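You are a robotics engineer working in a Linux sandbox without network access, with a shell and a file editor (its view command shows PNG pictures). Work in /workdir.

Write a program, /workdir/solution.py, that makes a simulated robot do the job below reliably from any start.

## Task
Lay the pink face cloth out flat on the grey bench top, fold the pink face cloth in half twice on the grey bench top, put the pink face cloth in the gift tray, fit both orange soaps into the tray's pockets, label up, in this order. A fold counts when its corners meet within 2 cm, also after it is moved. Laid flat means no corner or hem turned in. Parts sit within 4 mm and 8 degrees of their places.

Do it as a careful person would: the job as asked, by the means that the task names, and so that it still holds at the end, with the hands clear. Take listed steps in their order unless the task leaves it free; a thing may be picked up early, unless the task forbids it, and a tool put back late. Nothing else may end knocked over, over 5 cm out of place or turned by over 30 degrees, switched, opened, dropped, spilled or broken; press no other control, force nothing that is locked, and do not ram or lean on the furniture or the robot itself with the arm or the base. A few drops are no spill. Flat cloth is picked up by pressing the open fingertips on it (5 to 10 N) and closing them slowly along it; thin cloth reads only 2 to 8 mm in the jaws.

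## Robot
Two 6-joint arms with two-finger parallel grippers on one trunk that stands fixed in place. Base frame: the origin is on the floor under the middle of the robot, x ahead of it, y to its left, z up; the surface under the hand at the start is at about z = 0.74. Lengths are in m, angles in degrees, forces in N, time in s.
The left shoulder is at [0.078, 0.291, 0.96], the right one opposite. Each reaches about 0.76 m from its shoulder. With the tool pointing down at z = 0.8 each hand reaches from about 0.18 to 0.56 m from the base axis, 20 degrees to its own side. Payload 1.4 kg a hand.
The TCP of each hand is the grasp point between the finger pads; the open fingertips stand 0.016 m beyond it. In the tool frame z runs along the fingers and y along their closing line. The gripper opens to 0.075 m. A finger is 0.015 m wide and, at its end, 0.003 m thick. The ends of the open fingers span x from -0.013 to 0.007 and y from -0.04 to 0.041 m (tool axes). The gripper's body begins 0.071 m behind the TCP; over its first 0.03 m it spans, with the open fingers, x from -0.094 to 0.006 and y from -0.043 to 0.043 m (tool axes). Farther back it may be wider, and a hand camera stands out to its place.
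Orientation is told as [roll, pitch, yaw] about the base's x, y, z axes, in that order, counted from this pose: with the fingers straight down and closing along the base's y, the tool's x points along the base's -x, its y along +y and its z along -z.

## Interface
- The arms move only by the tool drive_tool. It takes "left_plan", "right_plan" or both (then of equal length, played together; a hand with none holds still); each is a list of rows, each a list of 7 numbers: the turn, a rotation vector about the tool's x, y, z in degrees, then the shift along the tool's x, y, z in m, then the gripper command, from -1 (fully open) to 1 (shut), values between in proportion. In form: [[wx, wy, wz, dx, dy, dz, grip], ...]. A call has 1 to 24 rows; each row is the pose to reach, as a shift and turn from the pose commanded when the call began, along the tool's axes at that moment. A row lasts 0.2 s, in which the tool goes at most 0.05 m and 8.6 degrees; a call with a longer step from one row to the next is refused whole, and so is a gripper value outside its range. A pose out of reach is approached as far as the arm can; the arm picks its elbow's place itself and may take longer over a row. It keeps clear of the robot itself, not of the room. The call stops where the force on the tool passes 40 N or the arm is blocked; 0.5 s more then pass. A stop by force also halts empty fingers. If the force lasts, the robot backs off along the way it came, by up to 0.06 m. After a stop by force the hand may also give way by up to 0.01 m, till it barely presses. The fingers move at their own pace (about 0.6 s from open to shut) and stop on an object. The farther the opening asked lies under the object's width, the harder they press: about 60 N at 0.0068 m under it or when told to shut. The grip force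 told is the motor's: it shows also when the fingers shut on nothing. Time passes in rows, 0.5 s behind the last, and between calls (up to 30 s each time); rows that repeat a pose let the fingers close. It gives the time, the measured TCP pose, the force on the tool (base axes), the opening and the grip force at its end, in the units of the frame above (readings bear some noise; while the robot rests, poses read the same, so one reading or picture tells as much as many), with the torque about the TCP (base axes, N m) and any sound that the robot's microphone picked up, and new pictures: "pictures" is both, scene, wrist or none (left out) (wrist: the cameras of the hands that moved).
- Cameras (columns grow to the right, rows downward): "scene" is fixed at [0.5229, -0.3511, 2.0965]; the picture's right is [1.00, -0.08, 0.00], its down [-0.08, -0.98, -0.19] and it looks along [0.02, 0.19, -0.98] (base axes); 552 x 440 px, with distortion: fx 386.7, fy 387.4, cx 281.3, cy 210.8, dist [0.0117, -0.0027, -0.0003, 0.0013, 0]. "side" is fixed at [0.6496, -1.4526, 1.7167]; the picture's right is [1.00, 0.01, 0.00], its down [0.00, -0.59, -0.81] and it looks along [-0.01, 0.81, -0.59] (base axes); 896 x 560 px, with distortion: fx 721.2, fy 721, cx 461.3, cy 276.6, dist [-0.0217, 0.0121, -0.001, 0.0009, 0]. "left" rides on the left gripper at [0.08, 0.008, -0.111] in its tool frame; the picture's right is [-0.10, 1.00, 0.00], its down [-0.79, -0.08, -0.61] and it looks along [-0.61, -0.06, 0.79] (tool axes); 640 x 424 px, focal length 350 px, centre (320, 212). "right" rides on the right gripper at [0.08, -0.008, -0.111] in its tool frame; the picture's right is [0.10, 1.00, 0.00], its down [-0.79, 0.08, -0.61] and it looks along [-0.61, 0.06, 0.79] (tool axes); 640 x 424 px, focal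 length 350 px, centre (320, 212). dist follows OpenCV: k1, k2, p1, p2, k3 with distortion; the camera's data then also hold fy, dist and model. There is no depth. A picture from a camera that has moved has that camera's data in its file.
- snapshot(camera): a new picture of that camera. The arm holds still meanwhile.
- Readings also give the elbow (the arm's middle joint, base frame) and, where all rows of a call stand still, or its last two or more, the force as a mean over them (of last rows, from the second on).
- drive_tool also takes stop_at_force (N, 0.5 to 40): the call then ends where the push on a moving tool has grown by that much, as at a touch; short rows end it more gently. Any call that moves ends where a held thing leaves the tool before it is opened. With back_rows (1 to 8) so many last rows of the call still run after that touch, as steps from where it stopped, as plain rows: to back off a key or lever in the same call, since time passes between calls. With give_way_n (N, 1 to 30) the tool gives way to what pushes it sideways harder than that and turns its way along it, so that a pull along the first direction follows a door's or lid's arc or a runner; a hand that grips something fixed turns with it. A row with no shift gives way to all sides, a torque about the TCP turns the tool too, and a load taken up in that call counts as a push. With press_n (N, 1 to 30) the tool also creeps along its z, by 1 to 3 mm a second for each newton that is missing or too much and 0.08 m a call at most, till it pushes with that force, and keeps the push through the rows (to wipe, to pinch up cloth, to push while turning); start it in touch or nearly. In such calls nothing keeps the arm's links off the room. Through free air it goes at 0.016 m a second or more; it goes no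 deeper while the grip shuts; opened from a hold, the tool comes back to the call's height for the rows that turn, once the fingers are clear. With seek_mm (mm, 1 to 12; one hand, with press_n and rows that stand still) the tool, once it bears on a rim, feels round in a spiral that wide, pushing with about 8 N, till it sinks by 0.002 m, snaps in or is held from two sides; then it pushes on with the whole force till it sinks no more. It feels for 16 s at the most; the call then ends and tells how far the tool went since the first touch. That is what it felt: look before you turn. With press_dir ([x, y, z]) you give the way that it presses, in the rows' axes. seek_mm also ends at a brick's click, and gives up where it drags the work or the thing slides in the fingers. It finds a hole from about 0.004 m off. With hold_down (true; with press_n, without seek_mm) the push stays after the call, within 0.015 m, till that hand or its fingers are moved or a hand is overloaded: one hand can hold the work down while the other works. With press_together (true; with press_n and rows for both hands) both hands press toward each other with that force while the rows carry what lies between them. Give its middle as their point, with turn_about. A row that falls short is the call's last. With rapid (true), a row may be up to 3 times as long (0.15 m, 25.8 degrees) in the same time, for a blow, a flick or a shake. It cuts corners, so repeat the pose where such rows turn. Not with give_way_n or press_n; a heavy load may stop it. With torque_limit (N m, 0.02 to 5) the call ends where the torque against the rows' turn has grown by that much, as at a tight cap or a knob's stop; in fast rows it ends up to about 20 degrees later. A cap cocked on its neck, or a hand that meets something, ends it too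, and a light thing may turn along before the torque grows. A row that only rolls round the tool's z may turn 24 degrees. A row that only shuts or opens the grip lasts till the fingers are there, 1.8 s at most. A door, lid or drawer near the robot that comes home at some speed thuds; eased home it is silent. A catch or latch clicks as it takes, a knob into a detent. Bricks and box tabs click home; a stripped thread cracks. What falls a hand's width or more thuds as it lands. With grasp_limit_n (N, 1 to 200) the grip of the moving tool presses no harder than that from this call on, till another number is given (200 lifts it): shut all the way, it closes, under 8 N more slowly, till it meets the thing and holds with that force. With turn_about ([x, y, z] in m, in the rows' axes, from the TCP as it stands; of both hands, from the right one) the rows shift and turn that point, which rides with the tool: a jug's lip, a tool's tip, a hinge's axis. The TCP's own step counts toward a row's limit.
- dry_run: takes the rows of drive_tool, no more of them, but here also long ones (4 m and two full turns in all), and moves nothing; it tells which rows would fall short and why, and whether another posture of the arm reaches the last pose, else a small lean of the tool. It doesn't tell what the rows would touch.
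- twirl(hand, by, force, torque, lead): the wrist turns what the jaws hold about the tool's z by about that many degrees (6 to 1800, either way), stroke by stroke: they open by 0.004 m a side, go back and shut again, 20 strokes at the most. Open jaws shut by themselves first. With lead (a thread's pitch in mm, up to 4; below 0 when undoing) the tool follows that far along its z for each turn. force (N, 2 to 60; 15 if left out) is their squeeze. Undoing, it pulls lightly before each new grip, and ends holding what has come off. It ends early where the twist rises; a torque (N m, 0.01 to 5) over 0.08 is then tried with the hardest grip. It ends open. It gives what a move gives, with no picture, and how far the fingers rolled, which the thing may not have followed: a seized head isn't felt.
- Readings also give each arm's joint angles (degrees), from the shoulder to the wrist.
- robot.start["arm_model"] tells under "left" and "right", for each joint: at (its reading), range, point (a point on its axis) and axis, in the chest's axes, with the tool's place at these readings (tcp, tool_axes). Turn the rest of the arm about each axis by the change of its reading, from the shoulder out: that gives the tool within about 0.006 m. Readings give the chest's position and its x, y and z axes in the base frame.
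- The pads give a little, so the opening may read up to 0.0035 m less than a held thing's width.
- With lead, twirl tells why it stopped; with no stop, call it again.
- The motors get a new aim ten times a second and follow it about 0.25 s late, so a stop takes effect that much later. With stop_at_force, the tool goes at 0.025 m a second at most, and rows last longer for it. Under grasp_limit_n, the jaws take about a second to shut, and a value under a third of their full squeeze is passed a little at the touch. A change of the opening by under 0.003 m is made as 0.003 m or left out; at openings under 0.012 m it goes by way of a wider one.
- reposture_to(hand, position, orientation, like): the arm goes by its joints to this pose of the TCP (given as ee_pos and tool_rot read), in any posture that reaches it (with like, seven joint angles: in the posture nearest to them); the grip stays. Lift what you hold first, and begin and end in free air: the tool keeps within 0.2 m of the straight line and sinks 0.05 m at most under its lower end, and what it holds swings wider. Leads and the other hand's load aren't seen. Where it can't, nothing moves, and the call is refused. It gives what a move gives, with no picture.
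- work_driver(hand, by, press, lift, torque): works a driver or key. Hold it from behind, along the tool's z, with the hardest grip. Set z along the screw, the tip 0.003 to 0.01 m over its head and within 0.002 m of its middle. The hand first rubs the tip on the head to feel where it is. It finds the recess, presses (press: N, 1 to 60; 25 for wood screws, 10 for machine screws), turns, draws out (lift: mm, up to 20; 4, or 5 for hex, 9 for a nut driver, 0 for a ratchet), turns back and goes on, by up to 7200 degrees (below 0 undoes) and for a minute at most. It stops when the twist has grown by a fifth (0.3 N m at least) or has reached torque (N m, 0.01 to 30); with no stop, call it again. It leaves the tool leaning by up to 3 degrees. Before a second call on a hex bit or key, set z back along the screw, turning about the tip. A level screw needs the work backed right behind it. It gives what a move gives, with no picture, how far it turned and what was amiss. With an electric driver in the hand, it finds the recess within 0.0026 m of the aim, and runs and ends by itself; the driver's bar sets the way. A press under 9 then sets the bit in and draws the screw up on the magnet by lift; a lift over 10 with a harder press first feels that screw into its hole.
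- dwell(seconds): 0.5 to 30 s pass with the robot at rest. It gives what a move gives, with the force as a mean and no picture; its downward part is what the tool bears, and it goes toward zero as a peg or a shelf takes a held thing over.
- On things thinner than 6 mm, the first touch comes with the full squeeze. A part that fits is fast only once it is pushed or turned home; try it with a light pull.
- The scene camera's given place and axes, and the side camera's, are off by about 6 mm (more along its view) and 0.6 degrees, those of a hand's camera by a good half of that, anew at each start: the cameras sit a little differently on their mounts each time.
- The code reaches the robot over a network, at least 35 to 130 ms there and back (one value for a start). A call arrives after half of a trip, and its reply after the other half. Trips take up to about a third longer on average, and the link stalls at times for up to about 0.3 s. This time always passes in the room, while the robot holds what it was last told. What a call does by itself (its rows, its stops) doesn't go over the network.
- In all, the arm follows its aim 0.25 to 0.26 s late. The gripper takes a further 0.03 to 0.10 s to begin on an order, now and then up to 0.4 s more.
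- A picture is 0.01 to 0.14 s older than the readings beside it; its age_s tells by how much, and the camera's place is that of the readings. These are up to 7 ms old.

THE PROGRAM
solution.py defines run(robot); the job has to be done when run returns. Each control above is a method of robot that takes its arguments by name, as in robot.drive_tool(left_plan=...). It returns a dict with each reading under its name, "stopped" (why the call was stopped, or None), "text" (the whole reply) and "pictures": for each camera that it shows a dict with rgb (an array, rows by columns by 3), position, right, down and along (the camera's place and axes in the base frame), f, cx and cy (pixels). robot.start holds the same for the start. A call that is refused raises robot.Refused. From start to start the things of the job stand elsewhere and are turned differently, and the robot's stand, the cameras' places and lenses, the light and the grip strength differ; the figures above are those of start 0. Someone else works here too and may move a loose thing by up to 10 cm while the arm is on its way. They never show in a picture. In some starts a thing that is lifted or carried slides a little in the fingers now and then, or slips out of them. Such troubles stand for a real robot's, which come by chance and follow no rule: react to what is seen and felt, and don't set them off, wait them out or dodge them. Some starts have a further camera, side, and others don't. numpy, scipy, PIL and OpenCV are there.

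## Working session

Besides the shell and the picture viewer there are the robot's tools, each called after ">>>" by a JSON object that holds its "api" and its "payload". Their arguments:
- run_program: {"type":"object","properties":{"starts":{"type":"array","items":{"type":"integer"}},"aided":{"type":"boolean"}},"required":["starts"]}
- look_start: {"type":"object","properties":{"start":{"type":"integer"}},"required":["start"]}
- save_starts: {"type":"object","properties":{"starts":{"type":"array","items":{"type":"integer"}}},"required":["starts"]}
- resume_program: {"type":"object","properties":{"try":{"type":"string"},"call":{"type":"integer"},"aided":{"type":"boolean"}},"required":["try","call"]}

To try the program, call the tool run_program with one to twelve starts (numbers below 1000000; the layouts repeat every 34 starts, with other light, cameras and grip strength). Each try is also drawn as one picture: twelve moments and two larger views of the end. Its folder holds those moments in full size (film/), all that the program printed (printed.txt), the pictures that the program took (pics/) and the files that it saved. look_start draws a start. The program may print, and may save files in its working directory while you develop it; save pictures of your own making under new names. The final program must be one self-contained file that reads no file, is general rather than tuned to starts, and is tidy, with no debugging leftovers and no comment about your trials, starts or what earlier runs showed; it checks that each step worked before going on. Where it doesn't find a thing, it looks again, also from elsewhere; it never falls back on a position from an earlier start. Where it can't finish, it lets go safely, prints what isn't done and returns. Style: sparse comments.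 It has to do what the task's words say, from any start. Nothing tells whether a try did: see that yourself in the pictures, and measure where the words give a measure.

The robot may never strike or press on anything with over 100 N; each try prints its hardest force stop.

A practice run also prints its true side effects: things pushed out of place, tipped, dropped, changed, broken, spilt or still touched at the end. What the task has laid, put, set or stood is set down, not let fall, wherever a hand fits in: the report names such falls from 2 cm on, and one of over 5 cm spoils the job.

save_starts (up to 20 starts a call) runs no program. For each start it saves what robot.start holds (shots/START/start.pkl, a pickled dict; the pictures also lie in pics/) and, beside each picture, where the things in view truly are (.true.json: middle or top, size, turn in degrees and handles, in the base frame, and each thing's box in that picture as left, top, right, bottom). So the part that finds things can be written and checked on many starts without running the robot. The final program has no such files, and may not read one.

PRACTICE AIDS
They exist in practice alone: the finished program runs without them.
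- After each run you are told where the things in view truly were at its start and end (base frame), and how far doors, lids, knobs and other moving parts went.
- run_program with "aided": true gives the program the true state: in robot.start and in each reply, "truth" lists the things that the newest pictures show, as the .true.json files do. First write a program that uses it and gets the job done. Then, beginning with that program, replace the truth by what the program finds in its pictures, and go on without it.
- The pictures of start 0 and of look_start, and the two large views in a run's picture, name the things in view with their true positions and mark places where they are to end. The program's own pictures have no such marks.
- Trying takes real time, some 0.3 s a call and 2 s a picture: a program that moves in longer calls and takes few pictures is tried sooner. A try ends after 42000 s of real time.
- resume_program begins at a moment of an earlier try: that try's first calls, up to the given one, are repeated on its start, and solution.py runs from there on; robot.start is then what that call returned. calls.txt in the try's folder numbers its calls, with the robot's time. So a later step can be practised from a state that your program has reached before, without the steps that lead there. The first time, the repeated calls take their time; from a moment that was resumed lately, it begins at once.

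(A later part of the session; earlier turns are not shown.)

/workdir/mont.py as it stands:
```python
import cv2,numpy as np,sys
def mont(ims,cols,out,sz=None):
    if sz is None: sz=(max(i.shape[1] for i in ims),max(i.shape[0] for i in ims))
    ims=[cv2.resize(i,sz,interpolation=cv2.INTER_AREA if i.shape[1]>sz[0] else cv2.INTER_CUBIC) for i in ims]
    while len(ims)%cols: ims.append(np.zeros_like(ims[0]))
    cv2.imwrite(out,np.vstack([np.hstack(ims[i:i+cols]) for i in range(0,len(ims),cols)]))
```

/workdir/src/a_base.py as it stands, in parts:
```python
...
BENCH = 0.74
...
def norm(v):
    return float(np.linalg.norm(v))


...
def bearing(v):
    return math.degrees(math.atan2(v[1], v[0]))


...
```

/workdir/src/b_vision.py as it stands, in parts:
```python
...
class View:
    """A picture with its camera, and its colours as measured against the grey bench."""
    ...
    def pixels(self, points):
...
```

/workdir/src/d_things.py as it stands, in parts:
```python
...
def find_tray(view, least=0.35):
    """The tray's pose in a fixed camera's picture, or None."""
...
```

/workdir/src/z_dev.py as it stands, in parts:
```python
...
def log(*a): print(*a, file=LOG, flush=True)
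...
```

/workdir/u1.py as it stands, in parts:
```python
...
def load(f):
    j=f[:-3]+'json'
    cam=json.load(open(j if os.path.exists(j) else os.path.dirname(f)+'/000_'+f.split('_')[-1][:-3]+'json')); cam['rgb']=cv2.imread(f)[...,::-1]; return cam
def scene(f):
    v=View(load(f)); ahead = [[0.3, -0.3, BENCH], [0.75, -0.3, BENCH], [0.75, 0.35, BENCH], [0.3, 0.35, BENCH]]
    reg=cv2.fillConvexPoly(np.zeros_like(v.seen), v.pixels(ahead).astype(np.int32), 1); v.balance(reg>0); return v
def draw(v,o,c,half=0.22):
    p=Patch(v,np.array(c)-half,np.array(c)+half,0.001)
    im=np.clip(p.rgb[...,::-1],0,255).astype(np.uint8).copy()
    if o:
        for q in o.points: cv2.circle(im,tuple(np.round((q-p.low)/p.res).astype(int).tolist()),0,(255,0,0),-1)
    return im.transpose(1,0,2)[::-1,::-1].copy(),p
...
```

View /workdir/v/m0.png

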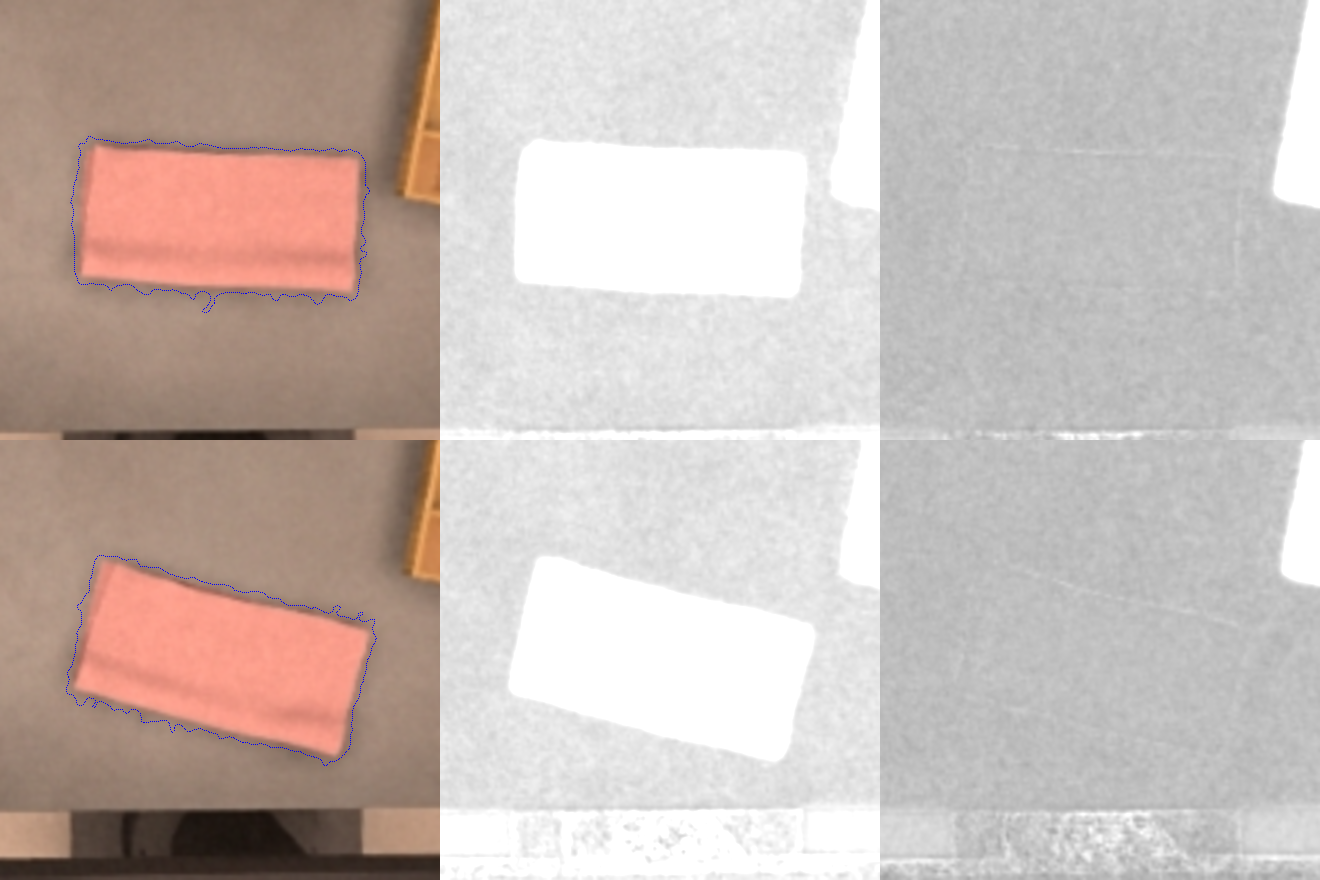

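```bash
cd /workdir; cat > u2.py <<'E'
import sys,glob,json,re,os
from u1 import *
seen={}
for d in sorted(glob.glob('runs/*_start*/')):
    n=int(re.findall(r'start(\d+)',d)[0])
    if n in seen or not os.path.exists(d+'pics/000_scene.png'): continue
    if not os.path.exists(d+'pics/000_left.png'): continue
    row=[]
    try:
        v=View(load(d+'pics/000_scene.png'))
    except Exception as e: continue
    ahead = [[0.3, -0.3, BENCH], [0.75, -0.3, BENCH], [0.75, 0.35, BENCH], [0.3, 0.35, BENCH]]
    reg=cv2.fillConvexPoly(np.zeros_like(v.seen), v.pixels(ahead).astype(np.int32), 1)>0
    px=cv2.blur(v.rgb,(5,5))[reg]; px=px[px.min(1)>45]; ab=np.log(px[:,[0,2]]/px[:,1:2]); row+=list(np.median(ab,0))
    for h in ('left','right'):
        v=View(load(d+f'pics/000_{h}.png')); px=cv2.blur(v.rgb,(5,5)).reshape(-1,3); px=px[(px.min(1)>45)&(px.max(1)<250)]
        ab=np.log(px[:,[0,2]]/px[:,1:2]); H,xe,ye=np.histogram2d(ab[:,0],ab[:,1],bins=np.arange(-0.6,0.6,0.02)); H=cv2.GaussianBlur(H,(0,0),1)
        i,j=np.unravel_index(H.argmax(),H.shape); row+=[xe[i]+0.01,ye[j]+0.01]
    seen[n]=row
A=np.array(list(seen.values())); N=np.array(list(seen))
print(len(A)); np.set_printoptions(precision=3,suppress=True,linewidth=200)
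print(np.percentile(A,(0,1,5,50,95,99,100),axis=0))
for c in range(6):
    o=np.argsort(A[:,c]); print(c,[(int(N[i]),round(A[i,c],2)) for i in list(o[:4])+list(o[-6:])])
print(np.corrcoef(A.T).round(2))
pickle.dump(seen,open('v/casts.pkl','wb'))
E
python3 u2.py
```

```text
252
[[-0.135 -0.129 -0.15  -0.11  -0.19  -0.13 ]
 [-0.115 -0.11  -0.13  -0.09  -0.12  -0.09 ]
 [-0.085 -0.086 -0.09  -0.09  -0.09  -0.09 ]
 [-0.028 -0.022 -0.03  -0.03  -0.03  -0.03 ]
 [ 0.03   0.032  0.03   0.039  0.03   0.05 ]
 [ 0.072  0.062  0.05   0.05   0.05   0.07 ]
 [ 0.171  0.083  0.05   0.07   0.07   0.07 ]]
0 [(119, np.float64(-0.14)), (759, np.float64(-0.12)), (728, np.float64(-0.11)), (786, np.float64(-0.11)), (5, np.float64(0.04)), (918, np.float64(0.05)), (346, np.float64(0.07)), (854, np.float64(0.07)), (827, np.float64(0.12)), (1124, np.float64(0.17))]
1 [(1124, np.float64(-0.13)), (346, np.float64(-0.12)), (761, np.float64(-0.12)), (720, np.float64(-0.1)), (712, np.float64(0.05)), (1104, np.float64(0.05)), (822, np.float64(0.06)), (18, np.float64(0.07)), (690, np.float64(0.07)), (790, np.float64(0.08))]
2 [(786, np.float64(-0.15)), (1060, np.float64(-0.13)), (234, np.float64(-0.13)), (820, np.float64(-0.13)), (925, np.float64(0.03)), (688, np.float64(0.05)), (369, np.float64(0.05)), (238, np.float64(0.05)), (788, np.float64(0.05)), (1101, np.float64(0.05))]
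3 [(228, np.float64(-0.11)), (19, np.float64(-0.09)), (711, np.float64(-0.09)), (107, np.float64(-0.09)), (820, np.float64(0.05)), (822, np.float64(0.05)), (1070, np.float64(0.05)), (235, np.float64(0.05)), (1138, np.float64(0.05)), (690, np.float64(0.07))]
4 [(212, np.float64(-0.19)), (235, np.float64(-0.15)), (703, np.float64(-0.13)), (690, np.float64(-0.11)), (894, np.float64(0.05)), (222, np.float64(0.05)), (918, np.float64(0.05)), (892, np.float64(0.05)), (18, np.float64(0.07)), (829, np.float64(0.07))]
5 [(829, np.float64(-0.13)), (225, np.float64(-0.11)), (71, np.float64(-0.09)), (2, np.float64(-0.09)), (212, np.float64(0.07)), (690, np.float64(0.07)), (218, np.float64(0.07)), (839, np.float64(0.07)), (235, np.float64(0.07)), (822, np.float64(0.07))]
[[ 1.   -0.65  0.3  -0.23  0.26 -0.23]
 [-0.65  1.   -0.35  0.67 -0.33  0.63]
 [ 0.3  -0.35  1.   -0.68  0.4  -0.35]
 [-0.23  0.67 -0.68  1.   -0.4   0.66]
 [ 0.26 -0.33  0.4  -0.4   1.   -0.72]
 [-0.23  0.63 -0.35  0.66 -0.72  1.  ]]
```

```bash
cd /workdir; grep -n "" runs/085_start1149/log.txt | sed -n '/STOW/,$p' | cut -c1-230 | head -90
```

```text
140:STOW
141:  plans [(13, 10, 180), (66, 10, 270)]
142:  tray [ 1.708 -2.911 -3.878] {'rough': 1.45, 'tray': [0.98]}
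143:  sight right [-1.  2.] [5. 8.] 0.97
144:  sight right [0. 0.] [ 4. 10.] 0.96
145:  touch   t=201 r p=[0.445 0.041 0.767] e=[-3.2 -3.4 -1.1] rot=[15. -9.  1.] F=[3. 3. 7.] w=0.0719 ff=0.2
146:  level right -2.4 0.5
147:  touch   t=204 r p=[0.447 0.046 0.765] e=[-1.   0.4  4.3] rot=[  6. -10.   2.] F=[4. 2. 8.] w=0.0719 ff=0.1
148:  sight right [-7.  1.] [ 4. 10.] 0.9
149:  gauge r in=-1.1 side=0.9 level=11.1
150:  LEVEL r layers=4 bench=3.0 step=9.8 trim=0.6
151:  pinch   t=209 r p=[0.451 0.068 0.76 ] e=[ 5.9 -4.9  6.5] rot=[41. -8. -4.] F=[-6. -7. 14.] w=0.011 ff=54.1
152:ST held B[-6, -2] C[-12, -2] D[-17, -2] max=17 z [6, 14, 22, 37] A [44, -483] top 48 t=210
153:  carry   t=213 r p=[0.444 0.099 0.926] e=[ 0.8 -3.6 -6. ] rot=[40. -8. -3.] F=[-0. -0. -5.] w=0.0108 ff=51.7
154:  carry   t=216 r p=[ 0.494 -0.222  0.944] e=[ 0.8 -2.2  1.2] rot=[ 40.  -9. -28.] F=[-6.  1. -2.] w=0.0107 ff=52.0
155:  tray now [ 0.409  1.352 -0.532] {'rough': 0.29, 'tray': (0.29, 0.5166039550415823)}
156:NOTE tray moved [ 0.     0.001 -0.001]
157:  carry   t=218 r p=[ 0.467 -0.271  0.942] e=[-0.4 -1.6 -0.2] rot=[ 40.  -9. -29.] F=[ 8. -1.  0.] w=0.0107 ff=52.2
158:  carry   t=222 r p=[ 0.48  -0.329  0.809] e=[ 3.9 -2.7  0.8] rot=[ 40. -10. -29.] F=[-8.  5.  0.] w=0.0107 ff=51.2
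159:  carry   t=224 r p=[ 0.48  -0.335  0.79 ] e=[1.1 2.9 1.7] rot=[ 32.  -9. -28.] F=[-1.  1. -5.] w=0.0106 ff=51.5
160:ST down B[-5, -4] C[-10, -4] D[-13, -6] max=14 z [32, 40, 49, 65] A [-110, -596] top 75 t=224
161:  carry   t=227 r p=[ 0.477 -0.347  0.795] e=[ 8.5 15.6  9.8] rot=[ 12. -10. -25.] F=[ 2.  2. -1.] w=0.0653 ff=0.0
162:  carry   t=228 r p=[ 0.467 -0.359  0.832] e=[-0.9  3.5 -0.4] rot=[  8. -10. -25.] F=[-1.  1. -4.] w=0.0655 ff=0.0
163:LOOK t=232/647 area=0.25 angles=[97, 100, 104, 113] open=0.24 top=0.811 oc=[[0.495, -0.381, 0.8], [0.485, -0.395, 0.784], [0.484, -0.393, 0.775], [0.486, -0.382, 0.763]]
164:ST stow B[-11, -3] C[-12, -4] D[5, -8] max=17 z [23, 35, 44, 60] A [-154, -599] top 71 t=232
165:BED along -117.0 18.0 across -79.0 62.0 area 0.251 overhang 0.018 tray [ 0.444 -0.294]
166:SHAKE right [ 0.419 -0.256] True
167:  sight right [ 2. -8.] [ 4. 12.] 0.98
168:  sight right [-1. -2.] [6. 4.] 0.98
169:  | ['stopped in row 3 (right hand): the held thing left the tool; the commanded pose is now the measured one']
170:  pinch   t=242 r p=[ 0.425 -0.254  0.768] e=[0.7 0.6 5.2] rot=[  0.   0. -64.] F=[-3.  1. 12.] w=0.0067 ff=49.4
171:  carry   t=244 r p=[ 0.424 -0.255  0.853] e=[-0.4 -0.7 -3.5] rot=[ -0.  -0. -64.] F=[-1.  0. -4.] w=0.0064 ff=48.1
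172:  carry   t=251 r p=[0.523 0.062 1.139] e=[-0.9 -0.6 -8.3] rot=[ -1. -63.  38.] F=[-10.  -8.  -8.] w=0.0055 ff=42.1
173:  carry   t=255 r p=[0.317 0.073 0.77 ] e=[1.6 0.8 6.5] rot=[-0. -1. 38.] F=[-0. -2.  7.] w=0.0055 ff=41.8
174:  reposture t=266 r p=[ 0.207 -0.53   0.924] e=[-3.4  0.4 -1.7] rot=[ -0.  -0. -55.] F=[-3.  3. -3.] w=0.075 ff=0.1
175:LOOK t=266/750 area=0.28 angles=[111, 116, 103, 120] open=0.29 top=0.789 oc=[[0.431, 0.053, 0.759], [0.475, 0.024, 0.751], [0.489, 0.052, 0.743], [0.471, 0.081, 0.743]]
176:  holds [] []
177:PULL left [0.342 0.126] [0.28 0.27]
178:  sight left [-2. -4.] [5. 3.] 0.97
179:  sight left [-1. -1.] [ 3. -1.] 0.96
180:  | ['stopped in row 5 (left hand): the held thing left the tool; the commanded pose is now the measured one']
181:  pinch   t=278 l p=[0.354 0.107 0.761] e=[-0.9 -0.1  7.8] rot=[  0.   1. -57.] F=[ 1.  1. 13.] w=0.008 ff=17.8
182:  carry   t=279 l p=[0.349 0.128 0.79 ] e=[ 3.2 -0.7 -2.3] rot=[  0.  -0. -56.] F=[ 5. -5. -1.] w=0.0065 ff=8.6
183:  carry   t=281 l p=[0.291 0.25  0.763] e=[-2.2 -0.9  3.3] rot=[ -0.   1. -58.] F=[-0. -3. 10.] w=0.0066 ff=9.9
184:  reposture t=299 l p=[0.207 0.527 0.923] e=[-3.1 -2.7 -2.5] rot=[ 1.  1. 55.] F=[-3. -5. -2.] w=0.075 ff=0.0
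185:LOOK t=298/855 area=0.28 angles=[106, 110, 141, 88, 111] open=0.29 top=0.784 oc=[[0.363, 0.192, 0.759], [0.421, 0.165, 0.752], [0.435, 0.188, 0.743], [0.413, 0.22, 0.743]]
186:  holds [] []
187:PULL right [0.36  0.094] [0.31 0.03]
188:  sight right [-3. 13.] [5. 2.] 0.97
189:  sight right [-1. -1.] [ 2. 15.] 0.95
190:  pinch   t=319 r p=[0.356 0.122 0.762] e=[-1.6 -2.1  4.9] rot=[  0. -12. 102.] F=[-0. -1. 13.] w=0.0074 ff=58.6
191:  carry   t=320 r p=[0.349 0.11  0.786] e=[-1.3 -4.4 -9.6] rot=[  1. -11. 102.] F=[ 7. 11. -2.] w=0.0068 ff=59.1
192:  carry   t=322 r p=[0.306 0.064 0.773] e=[-0.7  0.6  9.1] rot=[ 0. -0. 90.] F=[6. 9. 2.] w=0.0066 ff=58.6
193:LOOK t=335/932 area=0.29 angles=[115, 134, 98, 119, 82] open=0.29 top=0.783 oc=[[0.349, 0.124, 0.759], [0.39, 0.074, 0.75], [0.408, 0.091, 0.743], [0.404, 0.131, 0.743]]
194:  holds [] []
195:PULL left [0.296 0.225] [0.55 0.32]
196:  sight left [5. 5.] [ 2. -2.] 0.97
197:  sight left [1. 2.] [7. 3.] 0.96
198:  pinch   t=350 l p=[0.301 0.212 0.759] e=[-4.4  1.9  5.3] rot=[ -1.   0. -87.] F=[-2. -2. 16.] w=0.0068 ff=58.8
199:  carry   t=352 l p=[0.345 0.225 0.791] e=[ 1.7  1.1 -1.6] rot=[  1.   0. -86.] F=[-0. -1. -3.] w=0.0065 ff=59.4
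200:  carry   t=354 l p=[0.559 0.307 0.765] e=[-0.7  2.5  5.7] rot=[  0.   1. -92.] F=[-13.  -1.   2.] w=0.0064 ff=59.0
201:LOOK t=367/1006 area=0.29 angles=[113, 138, 81, 117, 103] open=0.3 top=0.783 oc=[[0.575, 0.22, 0.761], [0.563, 0.146, 0.751], [0.586, 0.151, 0.743], [0.604, 0.19, 0.743]]
202:  holds [] []
203:PULL left [0.465 0.153] [0.28 0.19]
204:  sight left [-3. -4.] [8. 5.] 0.98
205:  sight left [0. 0.] [5. 1.] 0.97
206:  | ['stopped in row 6 (left hand): the held thing left the tool; the commanded pose is now the measured one']
207:  pinch   t=384 l p=[0.49  0.167 0.76 ] e=[ 5.5 -0.1  6.6] rot=[-1. -1. 44.] F=[-2. -0. 10.] w=0.0068 ff=42.1
208:  carry   t=385 l p=[0.456 0.174 0.785] e=[-0.9  1.2 -7.5] rot=[ 1.  0. 44.] F=[ 8. -2. -2.] w=0.006 ff=37.2
209:  carry   t=387 l p=[0.301 0.203 0.765] e=[ 1.4 -0.9  5.1] rot=[ 0.  1. 15.] F=[ 5. -1.  6.] w=0.0058 ff=35.6
210:  reposture t=393 l p=[0.203 0.527 0.925] e=[-6.6 -2.9 -0.8] rot=[ 1.  1. 55.] F=[-4. -4. -3.] w=0.0746 ff=0.2
211:LOOK t=392/1073 area=0.29 angles=[109, 89, 117, 98, 118] open=0.3 top=0.78 oc=[[0.399, 0.182, 0.761], [0.339, 0.133, 0.754], [0.362, 0.123, 0.743], [0.413, 0.138, 0.743]]
212:  holds [] []
213:PULL left [0.277 0.183] [0.31 0.03]
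214:  sight left [3. 0.] [5. 1.] 0.96
215:  sight left [0. 1.] [8. 1.] 0.96
216:  pinch   t=405 l p=[0.306 0.186 0.76 ] e=[ 1.8 -3.6  6.7] rot=[-2.  0. 16.] F=[-1. -1. 16.] w=0.0077 ff=53.4
217:  carry   t=406 l p=[0.312 0.164 0.791] e=[ 3.1 -3.1 -1.4] rot=[-1. -1. 16.] F=[ 0.  1. -4.] w=0.0067 ff=47.5
218:  carry   t=408 l p=[0.337 0.038 0.765] e=[-0.1  0.3  5.6] rot=[-0. -0. 46.] F=[-4.  5.  5.] w=0.0065 ff=45.9
219:LOOK t=416/1130 area=0.28 angles=[122, 103, 88, 125, 107] open=0.29 top=0.784 oc=[[0.416, 0.098, 0.761], [0.401, 0.019, 0.754], [0.418, 0.03, 0.743], [0.456, 0.082, 0.743]]
220:  holds [] []
221:PULL left [0.381 0.204] [0.28 0.27]
222:  sight left [-3.  2.] [8. 2.] 0.98
223:  sight left [1. 0.] [5. 4.] 0.98
224:  pinch   t=430 l p=[0.386 0.188 0.759] e=[ 3.  -0.4  5.8] rot=[   1.    1. -103.] F=[-2.  1. 14.] w=0.0042 ff=58.9
225:  carry   t=431 l p=[0.371 0.201 0.791] e=[ 2.9  3.2 -1.5] rot=[   1.    1. -103.] F=[ 5. -4. -1.] w=0.004 ff=59.4
226:  carry   t=432 l p=[0.28  0.26  0.761] e=[-2.1  5.5  1.9] rot=[ -1.   2. -82.] F=[-1. -2.  5.] w=0.0039 ff=59.1
227:LOOK t=441/1178 area=0.29 angles=[108, 118, 98, 95, 128] open=0.3 top=0.792 oc=[[0.364, 0.242, 0.766], [0.412, 0.137, 0.754], [0.419, 0.153, 0.743], [0.421, 0.217, 0.743]]
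228:SHAKE left [0.296 0.258] False
229:  sight left [ 5. -2.] [6. 4.] 0.97
```

View /workdir/runs/085_start1149/film.png

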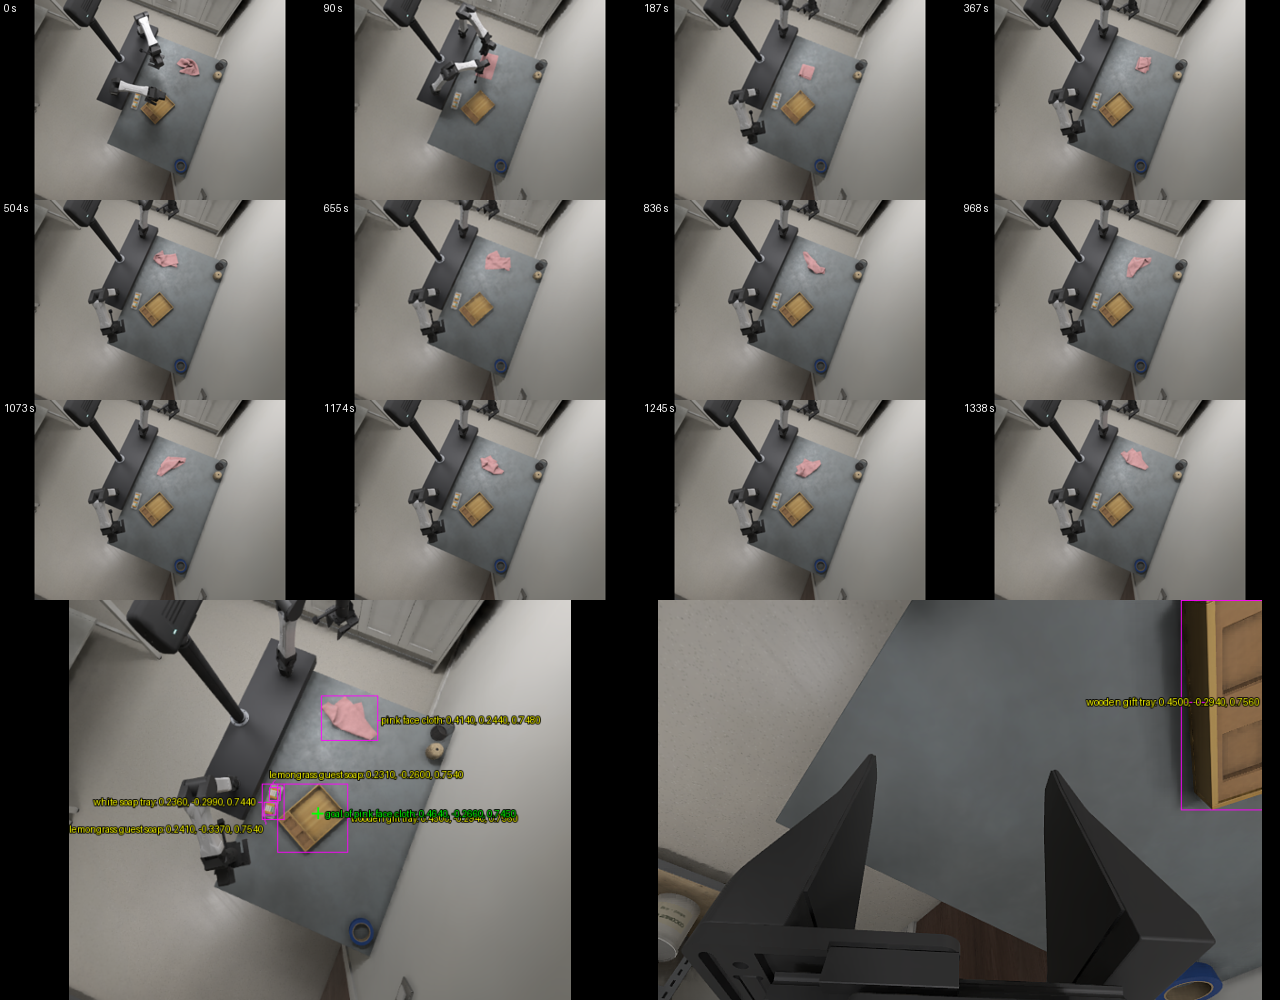

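```bash
cd /workdir; grep -l "tray moved" runs/*/log.txt | while read f; do echo $f; grep -B1 "tray moved" $f | cut -c1-170; done | tail -60; echo; grep -h "tray now" runs/07[6-9]*/log.txt runs/08*/log.txt | awk '{print}' | grep -c None; grep -h "tray now" runs/07[6-9]*/log.txt runs/08*/log.txt | wc -l
```

```text
runs/081_start939/log.txt
  tray now [-18.294  39.013   0.168] {'rough': 0.84, 'tray': (0.84, 0.5480258473459155)}
NOTE tray moved [-0.093 -0.002]
runs/085_start1149/log.txt
  tray now [ 0.409  1.352 -0.532] {'rough': 0.29, 'tray': (0.29, 0.5166039550415823)}
NOTE tray moved [ 0.     0.001 -0.001]

2
82
```

```bash
cd /workdir; cat src/f_soap.py src/g_run.py; cat src/z_dev.py | sed -n 1,20p
```

```text
# ---------------------------------------------------------------- the soaps

def seat_of(tray, pocket, flip=0, lift=0.0):
    """The pose of a soap in a pocket, or `lift` above that."""
    return carried(tray, (POCKETS[pocket] + UP * (SOAP[2] - POCKET_DEPTH + lift), rz(math.radians(90 + flip))))


def hand_for(soap, held):
    """The hand's pose that puts a soap, `held` so in its frame, at a pose."""
    R = soap[1] @ held[1].T
    return soap[0] - R @ held[0], R


def misfit(soap, tray, pocket):
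    """How a soap lies off its seat: the shift in the tray's axes, the yaw and the tilt."""
    p, R = within(seat_of(tray, pocket), soap)
    return p, wrap(bearing(R[:, 0]), 180), math.degrees(math.acos(min(R[2, 2], 1)))


class Soaps:
    def __init__(self, rig):
        self.rig = rig
        self.seated = set()

    def is_placed(self, soap, tray):
        return any(norm(misfit(soap, tray, k)[0][:2]) < 0.04 for k in self.seated)

    def survey(self):
        tray = self.rig.search(find_tray, 'the tray')
        soaps = self.rig.search(lambda view: [s for s in find_soaps(view) if not self.is_placed(s, tray)], 'a soap')
        log('SURVEY', NOW[0], tray[0], round(bearing(tray[1][:, 0])), [s[0] for s in soaps], DBG); DBG.clear()  #DEV
        return tray, soaps

    def plan(self, soap, tray):
        """Hand, hold, pocket and flip with which the hand reaches both the soap and its seat."""
        def strain(hand, p, R):
            out = np.r_[unit(p[:2] - base_of(hand)[:2]), 0]
            if not reaches(hand, p, R):
                return math.inf
            return 5 * sum(not reaches(hand, p + k * out + z * UP, R)
                           for k, z in ((-0.01, -0.01), (-0.025, 0), (0.015, 0.02), (0.03, 0.04)))

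        plans = []
        for hand, yaw, pitch in itertools.product(HANDS, (90, -90, 0, 180), range(-36, 41, 4)):
            R = tool(yaw, pitch)
            held = within((-TIP * R[:, 2] + 0.009 * abs(R[2, 0]) * UP, R), (np.zeros(3), np.eye(3)))
            cost = 0.6 * abs(pitch) + 6 * (yaw % 180 == 0) + strain(hand, *hand_for(soap, held))
            for pocket, flip in itertools.product({0, 1} - self.seated, (0, 180)) if cost < math.inf else ():
                plans.append((cost + strain(hand, *hand_for(seat_of(tray, pocket, flip), held)),
                              hand, held, pocket, flip))
        plans = [p for p in plans if p[0] < math.inf]
        return min(plans, key=lambda p: p[0])[1:] if plans else None

    def reach(self, hand, soap, held, lift=0.0):
        p, R = hand_for(soap, held)
        end = tips(p, R)
        return leaning(hand, end[:2], end[2] - BENCH + lift, R)

    def bring(self, hand, pose, step=0.012, within=0.001):
        """Go to a pose with care and take a picture there."""
        done = self.rig.move({hand: [(*pose, None)]}, step=step, hold=1)
        self.rig.settle([hand], within, 3)
        self.rig.stay([hand], pictures='wrist')
        dev_show(self.rig, hand, 'bring')  #DEV
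        return done

    def look_for(self, hand, soap, tray):
        """The soap nearest to where one is expected, as the hand's camera sees it, or None."""
        view, xy = self.rig.hand_view(hand), soap[0][:2]
        rough = sorted(find_soaps(view, xy - 0.17, xy + 0.17, soap[0][2]), key=lambda s: norm(s[0] - soap[0]))
        for guess in rough + [soap]:
            found = sight_soap(view, guess)
            log('  soap', guess[0], DBG, None if found is None else dev_pose(found)); DBG.clear()  #DEV
            if found is not None and not self.is_placed(found, tray):
                flip = 180 * (found[1][:, 0] @ soap[1][:, 0] < 0)
                return found[0], found[1] @ rz(math.radians(flip))
        return None

    def take(self, hand, soap, held, tray):
        """Grip a soap and lift it; returns how it then lies in the hand and where it lay, or None."""
        rig = self.rig
        size = 2 * abs(held[1][1]) @ SOAP
        rig.travel({hand: self.reach(hand, soap, held, 0.11)}, size + 0.018,
                   then={hand: [(*self.reach(hand, soap, held, 0.075), None)]}, hold=1, pictures='wrist')
        for look in range(4):
            seen = self.look_for(hand, soap, tray)
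            if seen is None:
                return None
            soap, moved = seen, norm(seen[0] - soap[0])
            if look and moved < 0.008:
                break
            self.bring(hand, self.reach(hand, soap, held, 0.06 if moved > 0.06 else 0.026), 0.02, 0.002)
        self.bring(hand, self.reach(hand, soap, held), 0.008, 0.002)
        log('  at soap', dev_pose(within(rig.pose(hand), sight_soap(rig.hand_view(hand), soap) or soap)), 'want', dev_pose(held), DBG); DBG.clear()  #DEV
        rig.grip([hand], 0.0, hold=3, grasp_limit_n=20)
        dev_show(rig, hand, 'grip')  #DEV
        if abs(rig.width(hand) - size) > 0.006:
            return None
        rig.move({hand: [(*self.reach(hand, soap, held, 0.056), None)]}, step=0.014, hold=1, pictures='wrist')
        held = self.in_hand(hand, rig.hand_view(hand), held)
        return held and (held, soap)

    def in_hand(self, hand, view, held):
        """How the soap now lies in the hand; None if it is gone."""
        if self.rig.width(hand) < 0.03:
            return None
        pose = self.rig.pose(hand)
        seen = sight_soap(view, carried(pose, held), 0.005)
        log('  held', None if seen is None else dev_pose(within(pose, seen)), DBG); DBG.clear()  #DEV
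        return held if seen is None else within(pose, seen)

    def take_stock(self, hand, held, tray, sunk):
        """How the soap lies in the hand and where the tray is, by the last picture; None if either is lost."""
        view = self.rig.hand_view(hand)
        seen = self.in_hand(hand, view, held)
        if seen is None:
            return None
        # Down in the tray, the soap's edges are easily mixed up with the wood's.
        held = held if sunk else seen
        view.hide(points_of(carried(self.rig.pose(hand), held), CUBE * (SOAP + 0.001)))
        tray = sight_tray(view, tray)
        log('  tray', None if tray is None else dev_pose(tray), DBG); DBG.clear()  #DEV
        return tray and (held, tray)

    def set_in(self, hand, held, tray, pocket, flip):
        """Steer the held soap over the pocket by sight and circle it in; returns the tray's pose, or None."""
        rig = self.rig

        def at(xy, height):
            p, R = seat_of(tray, pocket, flip, POCKET_DEPTH + height)
            return self.reach(hand, (p + np.r_[xy, 0], R), held)

        if not rig.travel({hand: at((0, 0), 0.037)}, hold=1, pictures='wrist'):
            return None
        looks, pushes, pushed = 0, 0, False
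        while pushes < 6 and looks < 8:
            stock = self.take_stock(hand, held, tray, pushed)
            if stock is None:
                return None
            held, tray = stock
            soap = carried(rig.pose(hand), held)
            off, yaw, tilt = misfit(soap, tray, pocket)
            log(f'  MISFIT {off * 1000} {yaw:.1f} {tilt:.1f} | {dev_misfit()}')  #DEV
            bias = 0.002 * bool(pushes) * heading(120 * pushes)
            looks += 1
            if pushed and off[2] < POCKET_DEPTH - 0.0028 and abs(off[:2]).max() < 0.0035:
                rig.grip([hand], rig.width(hand) + 0.009, hold=2)
                rig.move({hand: [(*self.reach(hand, soap, held, 0.035), None)]}, step=0.01, hold=1, pictures='wrist')
                return tray
            if pushed:
                rig.move({hand: [(*at(bias, 0.012), None)]}, step=0.01)
                looks, pushes, pushed = 0, pushes + 1, False
            elif (off[2] < POCKET_DEPTH + 0.01 and abs(yaw) < 2 + 0.5 * looks
                  and norm(soap[0][:2] - seat_of(tray, pocket)[0][:2] - bias) < 0.001 + 0.0004 * looks):
                radii = np.array([0, 2, 3, 4, 4, 5, 5, 6, 6, 7, 7, 7, 6, 5, 4, 2, 0]) / 1000
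                rig.move({hand: [(*at(bias + r * heading(51 * k), -0.003 - 0.0005 * k), None)
                                 for k, r in enumerate(radii)]}, step=0.007, hold=1, pictures='wrist')
                dev_show(rig, hand, 'lower')  #DEV
                looks, pushed = 0, True
                continue
            self.bring(hand, at(bias, 0.02 if norm(off[:2]) > 0.015 else 0.006))
        return None

    def put_back(self, hand, held, soap):
        rig = self.rig
        rig.rise([hand], 0.09)
        rig.travel({hand: self.reach(hand, soap, held, 0.05)})
        rig.move({hand: [(*self.reach(hand, soap, held, -0.002), None)]}, step=0.01, hold=1)
        rig.grip([hand], rig.width(hand) + 0.015, hold=2)

    def is_seated(self, hand, tray, pocket):
        view = self.rig.hand_view(hand)
        soap, tray = sight_soap(view, seat_of(tray, pocket), 0.004, True), sight_tray(view, tray)
        if soap is None or tray is None:
            log('  SEATED?', DBG); DBG.clear()  #DEV
            return False
        off, yaw, tilt = misfit(soap, tray, pocket)
        log(f'  SEATED {off * 1000} {yaw:.1f} {tilt:.1f} | {dev_misfit()}', DBG); DBG.clear()  #DEV
        return abs(off[:2]).max() < 0.004 and off[2] < 0.0025 and abs(yaw) < 6 and tilt < 10

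    def move_one(self, soap, tray, hand, held, pocket, flip):
        log('PLAN', hand, dev_pose(held), pocket, flip)  #DEV
        taken = self.take(hand, soap, held, tray)
        if taken:
            tray = self.set_in(hand, taken[0], tray, pocket, flip)
            if tray and self.is_seated(hand, tray, pocket):
                self.seated.add(pocket)
            elif self.rig.width(hand) > 0.03 and self.rig.squeeze(hand) > 3:
                self.put_back(hand, *taken)

    def fill(self):
        for _ in range(8):
            tray, soaps = self.survey()
            for soap in soaps:
                plan = self.plan(soap, tray)
                if plan:
                    self.move_one(soap, tray, *plan)
                    break
            if len(self.seated) == 2:
                return
        raise Failed(f'{2 - len(self.seated)} of the soaps not seated')


def run(robot):
    rig = Rig(robot)
    cloth, soaps = Cloth(rig), Soaps(rig)
    left = ['folding the cloth and putting it in the tray', 'fitting the soaps']
    try:
        for step in (cloth.finish, soaps.fill):
            step()
            left.pop(0)
    except (Failed, robot.Refused) as why:
        print(f'Not done: {" and ".join(left)} ({why}).')
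    try:
        cloth.let_go()
        rig.park()
    except (Failed, robot.Refused) as why:
        print(f'The hands could not be parked ({why}).')
import time, traceback
np.set_printoptions(precision=3, suppress=True, linewidth=220)
LOG = open('log.txt', 'w'); T0 = time.time(); TRUTH = {}; NOW = [0]; VAR = {}
def log(*a): print(*a, file=LOG, flush=True)
def dev_reply(r):
    NOW[0] = r.get('time_s', NOW[0])
    soaps = []
    for t in r.get('truth') or []:
        TRUTH[t['name']] = t
        if 'guest soap' in t['name']: soaps.append(t)
    if soaps: TRUTH['soaps'] = soaps
    extra = [l for l in r['text'].split('\n') if l.startswith(('stopped', 'left hand', 'right hand', 'sound', 'heard'))]
    if extra: log('  |', str(extra)[:230])
def dev_show(rig, hands, tag):
    for h in ([hands] if isinstance(hands, str) else hands):
        p, R = rig.pose(h); L = rig.reply
        log(f"  {tag:7s} t={L['time_s']:.0f} {h[0]} p={p} e={((p - rig.arms[h].goal[0]) * 1000).round(1)} rot={np.round(L[h + '_tool_rot'])} F={np.round(L.get(h + '_mean force', L[h + '_wrist_force']))} w={L[h + '_width']} ff={L[h + '_finger_force']}")
def dev_side(rig):
    try: dev_reply(rig.robot.snapshot(camera='side'))
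    except Exception: pass
```

```bash
cd /workdir; cat > u3.py <<'E'
import sys,glob,json,re,os
from u1 import *
exec(open('src/d_things.py').read())
from multiprocessing import Pool
def one(d):
    fs=sorted(glob.glob(d+'pics/*_scene.png'),key=lambda f:int(os.path.basename(f).split('_')[0]))
    if len(fs)<4: return None
    out=[]
    for f in (fs[0],fs[1],fs[len(fs)//2],fs[-1]):
        t=find_tray(scene(f)); out.append(None if t is None else np.r_[t[0][:2],bearing(t[1][:,0])])
    return d,out
ds=[d for d in sorted(glob.glob('runs/0[678]*_start*/')) if int(d[5:8])>=70]
with Pool(os.cpu_count()) as p: R=[r for r in p.map(one,ds) if r]
print(len(R))
for d,o in R:
    o2=[x for x in o[1:] if x is not None]
    if len(o2)<3 or max(norm(a[:2]-b[:2]) for a in o2 for b in o2)>0.006 or (o[0] is not None and norm(o[0][:2]-o2[0][:2])>0.01): print(d,[None if x is None else x.round(3).tolist() for x in o])
E
nproc; time python3 u3.py
```

```text
2
132
runs/081_start921/ [[0.484, -0.207, -135.855], [0.484, -0.207, -136.117], [0.48, -0.281, -135.507], [0.479, -0.282, -135.375]]
runs/083_start1064/ [[0.544, -0.198, -140.096], [0.544, -0.198, -140.054], [0.544, -0.198, -140.055], [0.51, -0.249, -140.211]]
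runs/085_start1149/ [[0.452, -0.274, -113.544], [0.451, -0.274, -113.38], [0.444, -0.295, -116.037], [0.444, -0.296, -116.05]]
real	1m54.969s
user	3m33.515s
sys	0m3.932s
```

```bash
cd /workdir; for r in 081_start921 083_start1064 081_start939; do echo $r; grep -nE "STOW|tray|BED|SURVEY|NOTE|FOLD|END" runs/$r/log.txt | cut -c1-170 | head -24; done; ls runs | wc -l; ls runs | tail -3;  ls runs/070* -d | head -3; ls runs/075_start*/pics | head
```

```text
081_start921
48:FOLD1
119:FOLD2
159:STOW
161:  tray [ 10.651 -11.836  -2.304] {'rough': 1.46, 'tray': [1.0]}
174:  tray now [-0.261  0.519 -0.987] {'rough': 0.63, 'tray': (0.63, 0.5574934661701739)}
182:BED along -69.0 85.0 across -85.0 57.0 area 0.261 overhang -0.013 tray [ 0.479 -0.282]
183:SURVEY 280.3 [ 0.479 -0.282  0.774] -135 [array([ 0.244, -0.25 ,  0.754]), array([ 0.252, -0.328,  0.754])] {'rough': 1.13, 'tray': (1.13, 0.7329377140211538), 'soaps
193:  tray [ 473.1 -291.7 770.5] [  1.2  3. -138.4] {'rough': 0.5, 'tray': [0.65, 0.99, 0.99, 0.99, 0.99, 0.99, 0.99, 0.99, 0.99, 0.99]}
194:  MISFIT [ 1.802 17.886 50.353] 2.1 3.5 | true [ 1.2 17.3 51. ] 2 6 tray [0.47, -0.287] -135.0
197:  tray [ 473.8 -293.5 773.1] [  1.3  3.1 -138.5] {'tray': [1.0]}
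198:  MISFIT [-0.801  0.47  25.762] 0.2 0.3 | true [-0.9 -0.4 26. ] 0 2 tray [0.47, -0.287] -135.0
201:  tray [ 473.7 -293.9 771.4] [  1.3  3. -138.6] {'tray': [1.0]}
202:  MISFIT [ 0.074  0.177 15.526] -0.1 0.1 | true [-0.2  0.3 16. ] -1 2 tray [0.47, -0.287] -135.0
205:  tray [ 473.7 -293.8 772.3] [  1.5  3.2 -138.4] {'tray': [0.98]}
206:  MISFIT [0.754 0.105 0.767] -0.5 0.2 | true [-0.2  0.3  1. ] -1 2 tray [0.47, -0.288] -135.0
207:  SEATED [ 0.172  0.558 -0.885] 0.3 4.0 | true [-0.2  0.3  0. ] 0 0 tray [0.47, -0.288] -135.0 {'soap': [1.0, 1.0, 1.0, 1.0, 1.0, 1.0, 1.0], 'tray': [0.92]}
208:SURVEY 322.0 [ 0.479 -0.282  0.773] -135 [array([ 0.252, -0.328,  0.754])] {'rough': 1.1, 'tray': (1.1, 0.6588982436167673), 'soaps': [0.33, 0.2, 0.03]}
218:  tray [ 468.5 -288.8 772.1] [  1.2  3.2 -138.2] {'rough': 0.51, 'tray': [0.57, 0.93, 0.93, 0.93, 0.93, 0.93, 0.93, 0.49, 0.93, 0.93]}
219:  MISFIT [ 9.466 12.817 50.702] 2.3 3.7 | true [-0.2  0.3  0. ] 0 0 true [ 7.3 13.  51. ] 2 6 tray [0.47, -0.288] -135.0
222:  tray [ 468.7 -290.9 773. ] [  1.3  3.4 -138.6] {'tray': [0.95]}
223:  MISFIT [-1.716  1.149 25.168] 0.3 0.6 | true [-0.2  0.3  0. ] 0 0 true [-3.3  2.4 25. ] 0 2 tray [0.47, -0.288] -135.0
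226:  tray [ 468.8 -290.7 774.9] [  1.3  3.5 -138.6] {'tray': [0.93]}
227:  MISFIT [-0.608 -1.12  13.441] 0.1 0.4 | true [-0.2  0.3  0. ] 0 0 true [-1.9 -0.4 13. ] 0 2 tray [0.47, -0.288] -135.0
230:  tray [ 468.5 -290.3 774.5] [  1.3  3.6 -138.4] {'tray': [0.9]}
083_start1064
38:FOLD1
109:END 164.9
081_start939
29:FOLD1
100:FOLD2
140:STOW
142:  tray [7.621 0.674 2.071] {'rough': 1.44, 'tray': [1.0]}
150:NOTE again
159:  tray now [-18.294  39.013   0.168] {'rough': 0.84, 'tray': (0.84, 0.5480258473459155)}
160:NOTE tray moved [-0.093 -0.002]
169:BED along -85.0 63.0 across -88.0 62.0 area 0.231 overhang -0.009 tray [ 0.49  -0.308]
170:SURVEY 239.4 [ 0.49  -0.308  0.768] -108 [array([ 0.23 , -0.206,  0.754]), array([ 0.232, -0.284,  0.754])] {'rough': 1.15, 'tray': (1.15, 0.8676491531418677), 'soaps
180:  tray [ 497.5 -312.2 780.5] [ -1.1  2.5 -108.9] {'tray': [0.97]}
181:  MISFIT [-9.509 -0.265 37.906] 1.1 2.1 | true [-9.6  0.4 39. ] 2 1 tray [0.494, -0.312] -108.0
184:  tray [ 498.8 -313.4 781.7] [ -1.5  2.7 -108.9] {'tray': [0.99]}
185:  MISFIT [-1.626  1.308 14.051] -0.2 1.0 | true [-0.5  1.3 14. ] 0 2 tray [0.494, -0.312] -108.0
188:  tray [ 499. -313.4 781.5] [ -1.4  2.5 -108.8] {'tray': [0.97]}
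189:  MISFIT [0.185 3.87  6.603] -0.1 1.6 | true [0.5 4.8 7. ] 1 4 tray [0.494, -0.312] -108.0
192:  tray [ 498.3 -313.  781.4] [ -1.7  2.8 -108.8] {'tray': [0.99]}
193:  MISFIT [ 1.323 -0.287 14.765] -0.1 0.3 | true [ 2.1  0.  15. ] 1 3 tray [0.494, -0.312] -108.0
196:  tray [ 499. -312.7 782. ] [ -1.6  2.7 -108.8] {'tray': [0.99]}
197:  MISFIT [-1.296  0.81  13.784] -0.2 0.4 | true [-0.2  0.4 13. ] 0 2 tray [0.494, -0.312] -108.0
200:  tray [ 498.4 -314.1 781.3] [ -1.3  2.6 -108.7] {'tray': [0.96]}
201:  MISFIT [-0.424  7.09   7.388] 0.1 1.4 | true [-0.1  6.7  7. ] 1 4 tray [0.494, -0.312] -108.0
204:  tray [ 498.4 -315.  782. ] [ -1.5  2.7 -109. ] {'tray': [0.99]}
205:  MISFIT [ 1.86   1.619 17.664] 0.2 0.8 | true [ 2.7  1.3 18. ] 1 3 tray [0.494, -0.312] -108.0
208:  tray [ 497.9 -315.3 781.4] [ -1.7  2.8 -109. ] {'tray': [0.99]}
546
085_start1142
085_start1145
085_start1149
runs/070_start715
runs/075_start783/pics:
000_left.json
000_left.png
000_right.json
000_right.png
000_scene.json
000_scene.png
000_side.json
000_side.png
003_scene.json
```

```bash
cd /workdir; grep -n -B2 -A1 snapshot runs/085_start1126/calls.txt | cut -c1-200 | tail -40; head -c 600 runs/085_start1126/shots.json
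```

```text
1-1 0.2 s dry_run
2-2 3.8 s drive_tool
3:3 3.8 s snapshot
4-4 4.5 s dry_run
--
17-17 28.0 s dry_run
18-18 30.1 s drive_tool
19:19 30.2 s snapshot
20-20 30.9 s dry_run
--
39-39 60.5 s dry_run
40-40 65.3 s drive_tool
41:41 65.4 s snapshot
42-42 65.9 s dry_run
--
84-84 118.5 s dry_run
85-85 123.5 s drive_tool
86:86 123.6 s snapshot
87-87 124.2 s dry_run
--
136-136 179.7 s dry_run
137-137 184.4 s drive_tool
138:138 184.5 s snapshot
139-139 185.1 s dry_run
--
157-157 210.2 s dry_run
158-158 213.2 s drive_tool
159:159 213.3 s snapshot
160-160 213.8 s dry_run
--
171-171 225.5 s dry_run
172-172 228.7 s drive_tool
173:173 228.8 s snapshot
174-174 230.6 s dry_run
--
196-196 265.1 s dry_run
197-197 267.9 s drive_tool
198:198 268.0 s snapshot
199-199 269.3 s dry_run
[[105.4, "prepat1", [[0.474, 0.027, 0.743], [0.476, 0.013, 0.754], [0.47, 0.275, 0.757], [0.463, 0.285, 0.743]]], [117.2, "patted1", [[0.476, 0.027, 0.743], [0.478, 0.014, 0.752], [0.471, 0.276, 0.757], [0.463, 0.286, 0.743]]], [123.5, "fold1", [[0.476, 0.027, 0.743], [0.478, 0.014, 0.752], [0.471, 0.276, 0.757], [0.463, 0.286, 0.743]]], [166.9, "prepat2", [[0.478, 0.037, 0.743], [0.48, 0.026, 0.748], [0.476, 0.028, 0.765], [0.465, 0.04, 0.765]]], [178.4, "patted2", [[0.479, 0.037, 0.743], [0.481, 0.025, 0.748], [0.477, 0.026, 0.764], [0.468, 0.038, 0.763]]], [184.4, "fold2", [[0.479, 0.037, 0
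```

```bash
cd /workdir; cat > u4.py <<'E'
import sys,glob,json,re,os
from u1 import *
exec(open('src/d_things.py').read())
data=[]
for d in sorted(glob.glob('runs/*_start*/')):
    if not os.path.exists(d+'log.txt') or not os.path.exists(d+'calls.txt'): continue
    L=open(d+'log.txt').read().split('\n')
    snaps=[(int(l.split()[0]),float(l.split()[1])) for l in open(d+'calls.txt') if 'snapshot' in l]
    for i,l in enumerate(L):
        if l.startswith('  tray now'):
            t=float(re.findall(r't=(\d+)',L[i-1])[0])
            k=min(range(len(snaps)),key=lambda k:abs(snaps[k][1]-t))
            if abs(snaps[k][1]-t)<1.5 and k+1<len(snaps):
                fs=[f'{d}pics/{snaps[j][0]:03d}_scene.png' for j in (k-1,k,k+1)]
                if all(map(os.path.exists,fs)): data.append(fs)
print(len(data))
out=[]
for fs in data:
    out.append((fs[1],find_tray(scene(fs[0])),find_tray(scene(fs[2]))))
pickle.dump(out,open('v/traynow.pkl','wb'))
E
time python3 u4.py
```

```text
0
real	0m0.647s
user	0m0.565s
sys	0m0.053s
```

```bash
cd /workdir; ls runs/085_start1126/pics | grep scene.png | tr '\n' ' '; grep snapshot runs/085_start1126/calls.txt | tr '\n' ' '; grep -B1 "tray now" runs/085_start1126/log.txt
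```

```text
000_scene.png 003_scene.png 022_scene.png 050_scene.png 105_scene.png 163_scene.png 186_scene.png 201_scene.png 228_scene.png 3 3.8 s snapshot 19 30.2 s snapshot 41 65.4 s snapshot 86 123.6 s snapshot 138 184.5 s snapshot 159 213.3 s snapshot 173 228.8 s snapshot 198 268.0 s snapshot   carry   t=213 r p=[ 0.446 -0.182  0.938] e=[-1.9 -4.  -3.4] rot=[42. -7.  1.] F=[-11.   1.  -3.] w=0.0102 ff=47.3
  tray now None {'rough': 0.69, 'tray': (0.69, 0.4375572399906466)}
```

```bash
cd /workdir; python3 - <<'E'
s=open('u4.py').read()
s=s.replace("""                fs=[f'{d}pics/{snaps[j][0]:03d}_scene.png' for j in (k-1,k,k+1)]
                if all(map(os.path.exists,fs)): data.append(fs)""","""                al=sorted(glob.glob(d+'pics/*_scene.png'),key=lambda f:int(os.path.basename(f).split('_')[0]))[1:]
                if len(al)==len(snaps): data.append(al[k-1:k+2])""")
open('u4.py','w').write(s)
E
time python3 u4.py; cat > u5.py <<'E'
from u1 import *
exec(open('src/d_things.py').read())
D=pickle.load(open('v/traynow.pkl','rb'))
ims=[]
for f,a,b in D[:40]:
    v=scene(f); im,p=draw(v,None,b[0][:2],0.25); ims.append(cv2.resize(im,(200,200)))
mont(ims,8,'v/m0.png')
E
python3 u5.py
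```

```text
207
real	2m20.437s
user	2m17.298s
sys	0m2.317s
```

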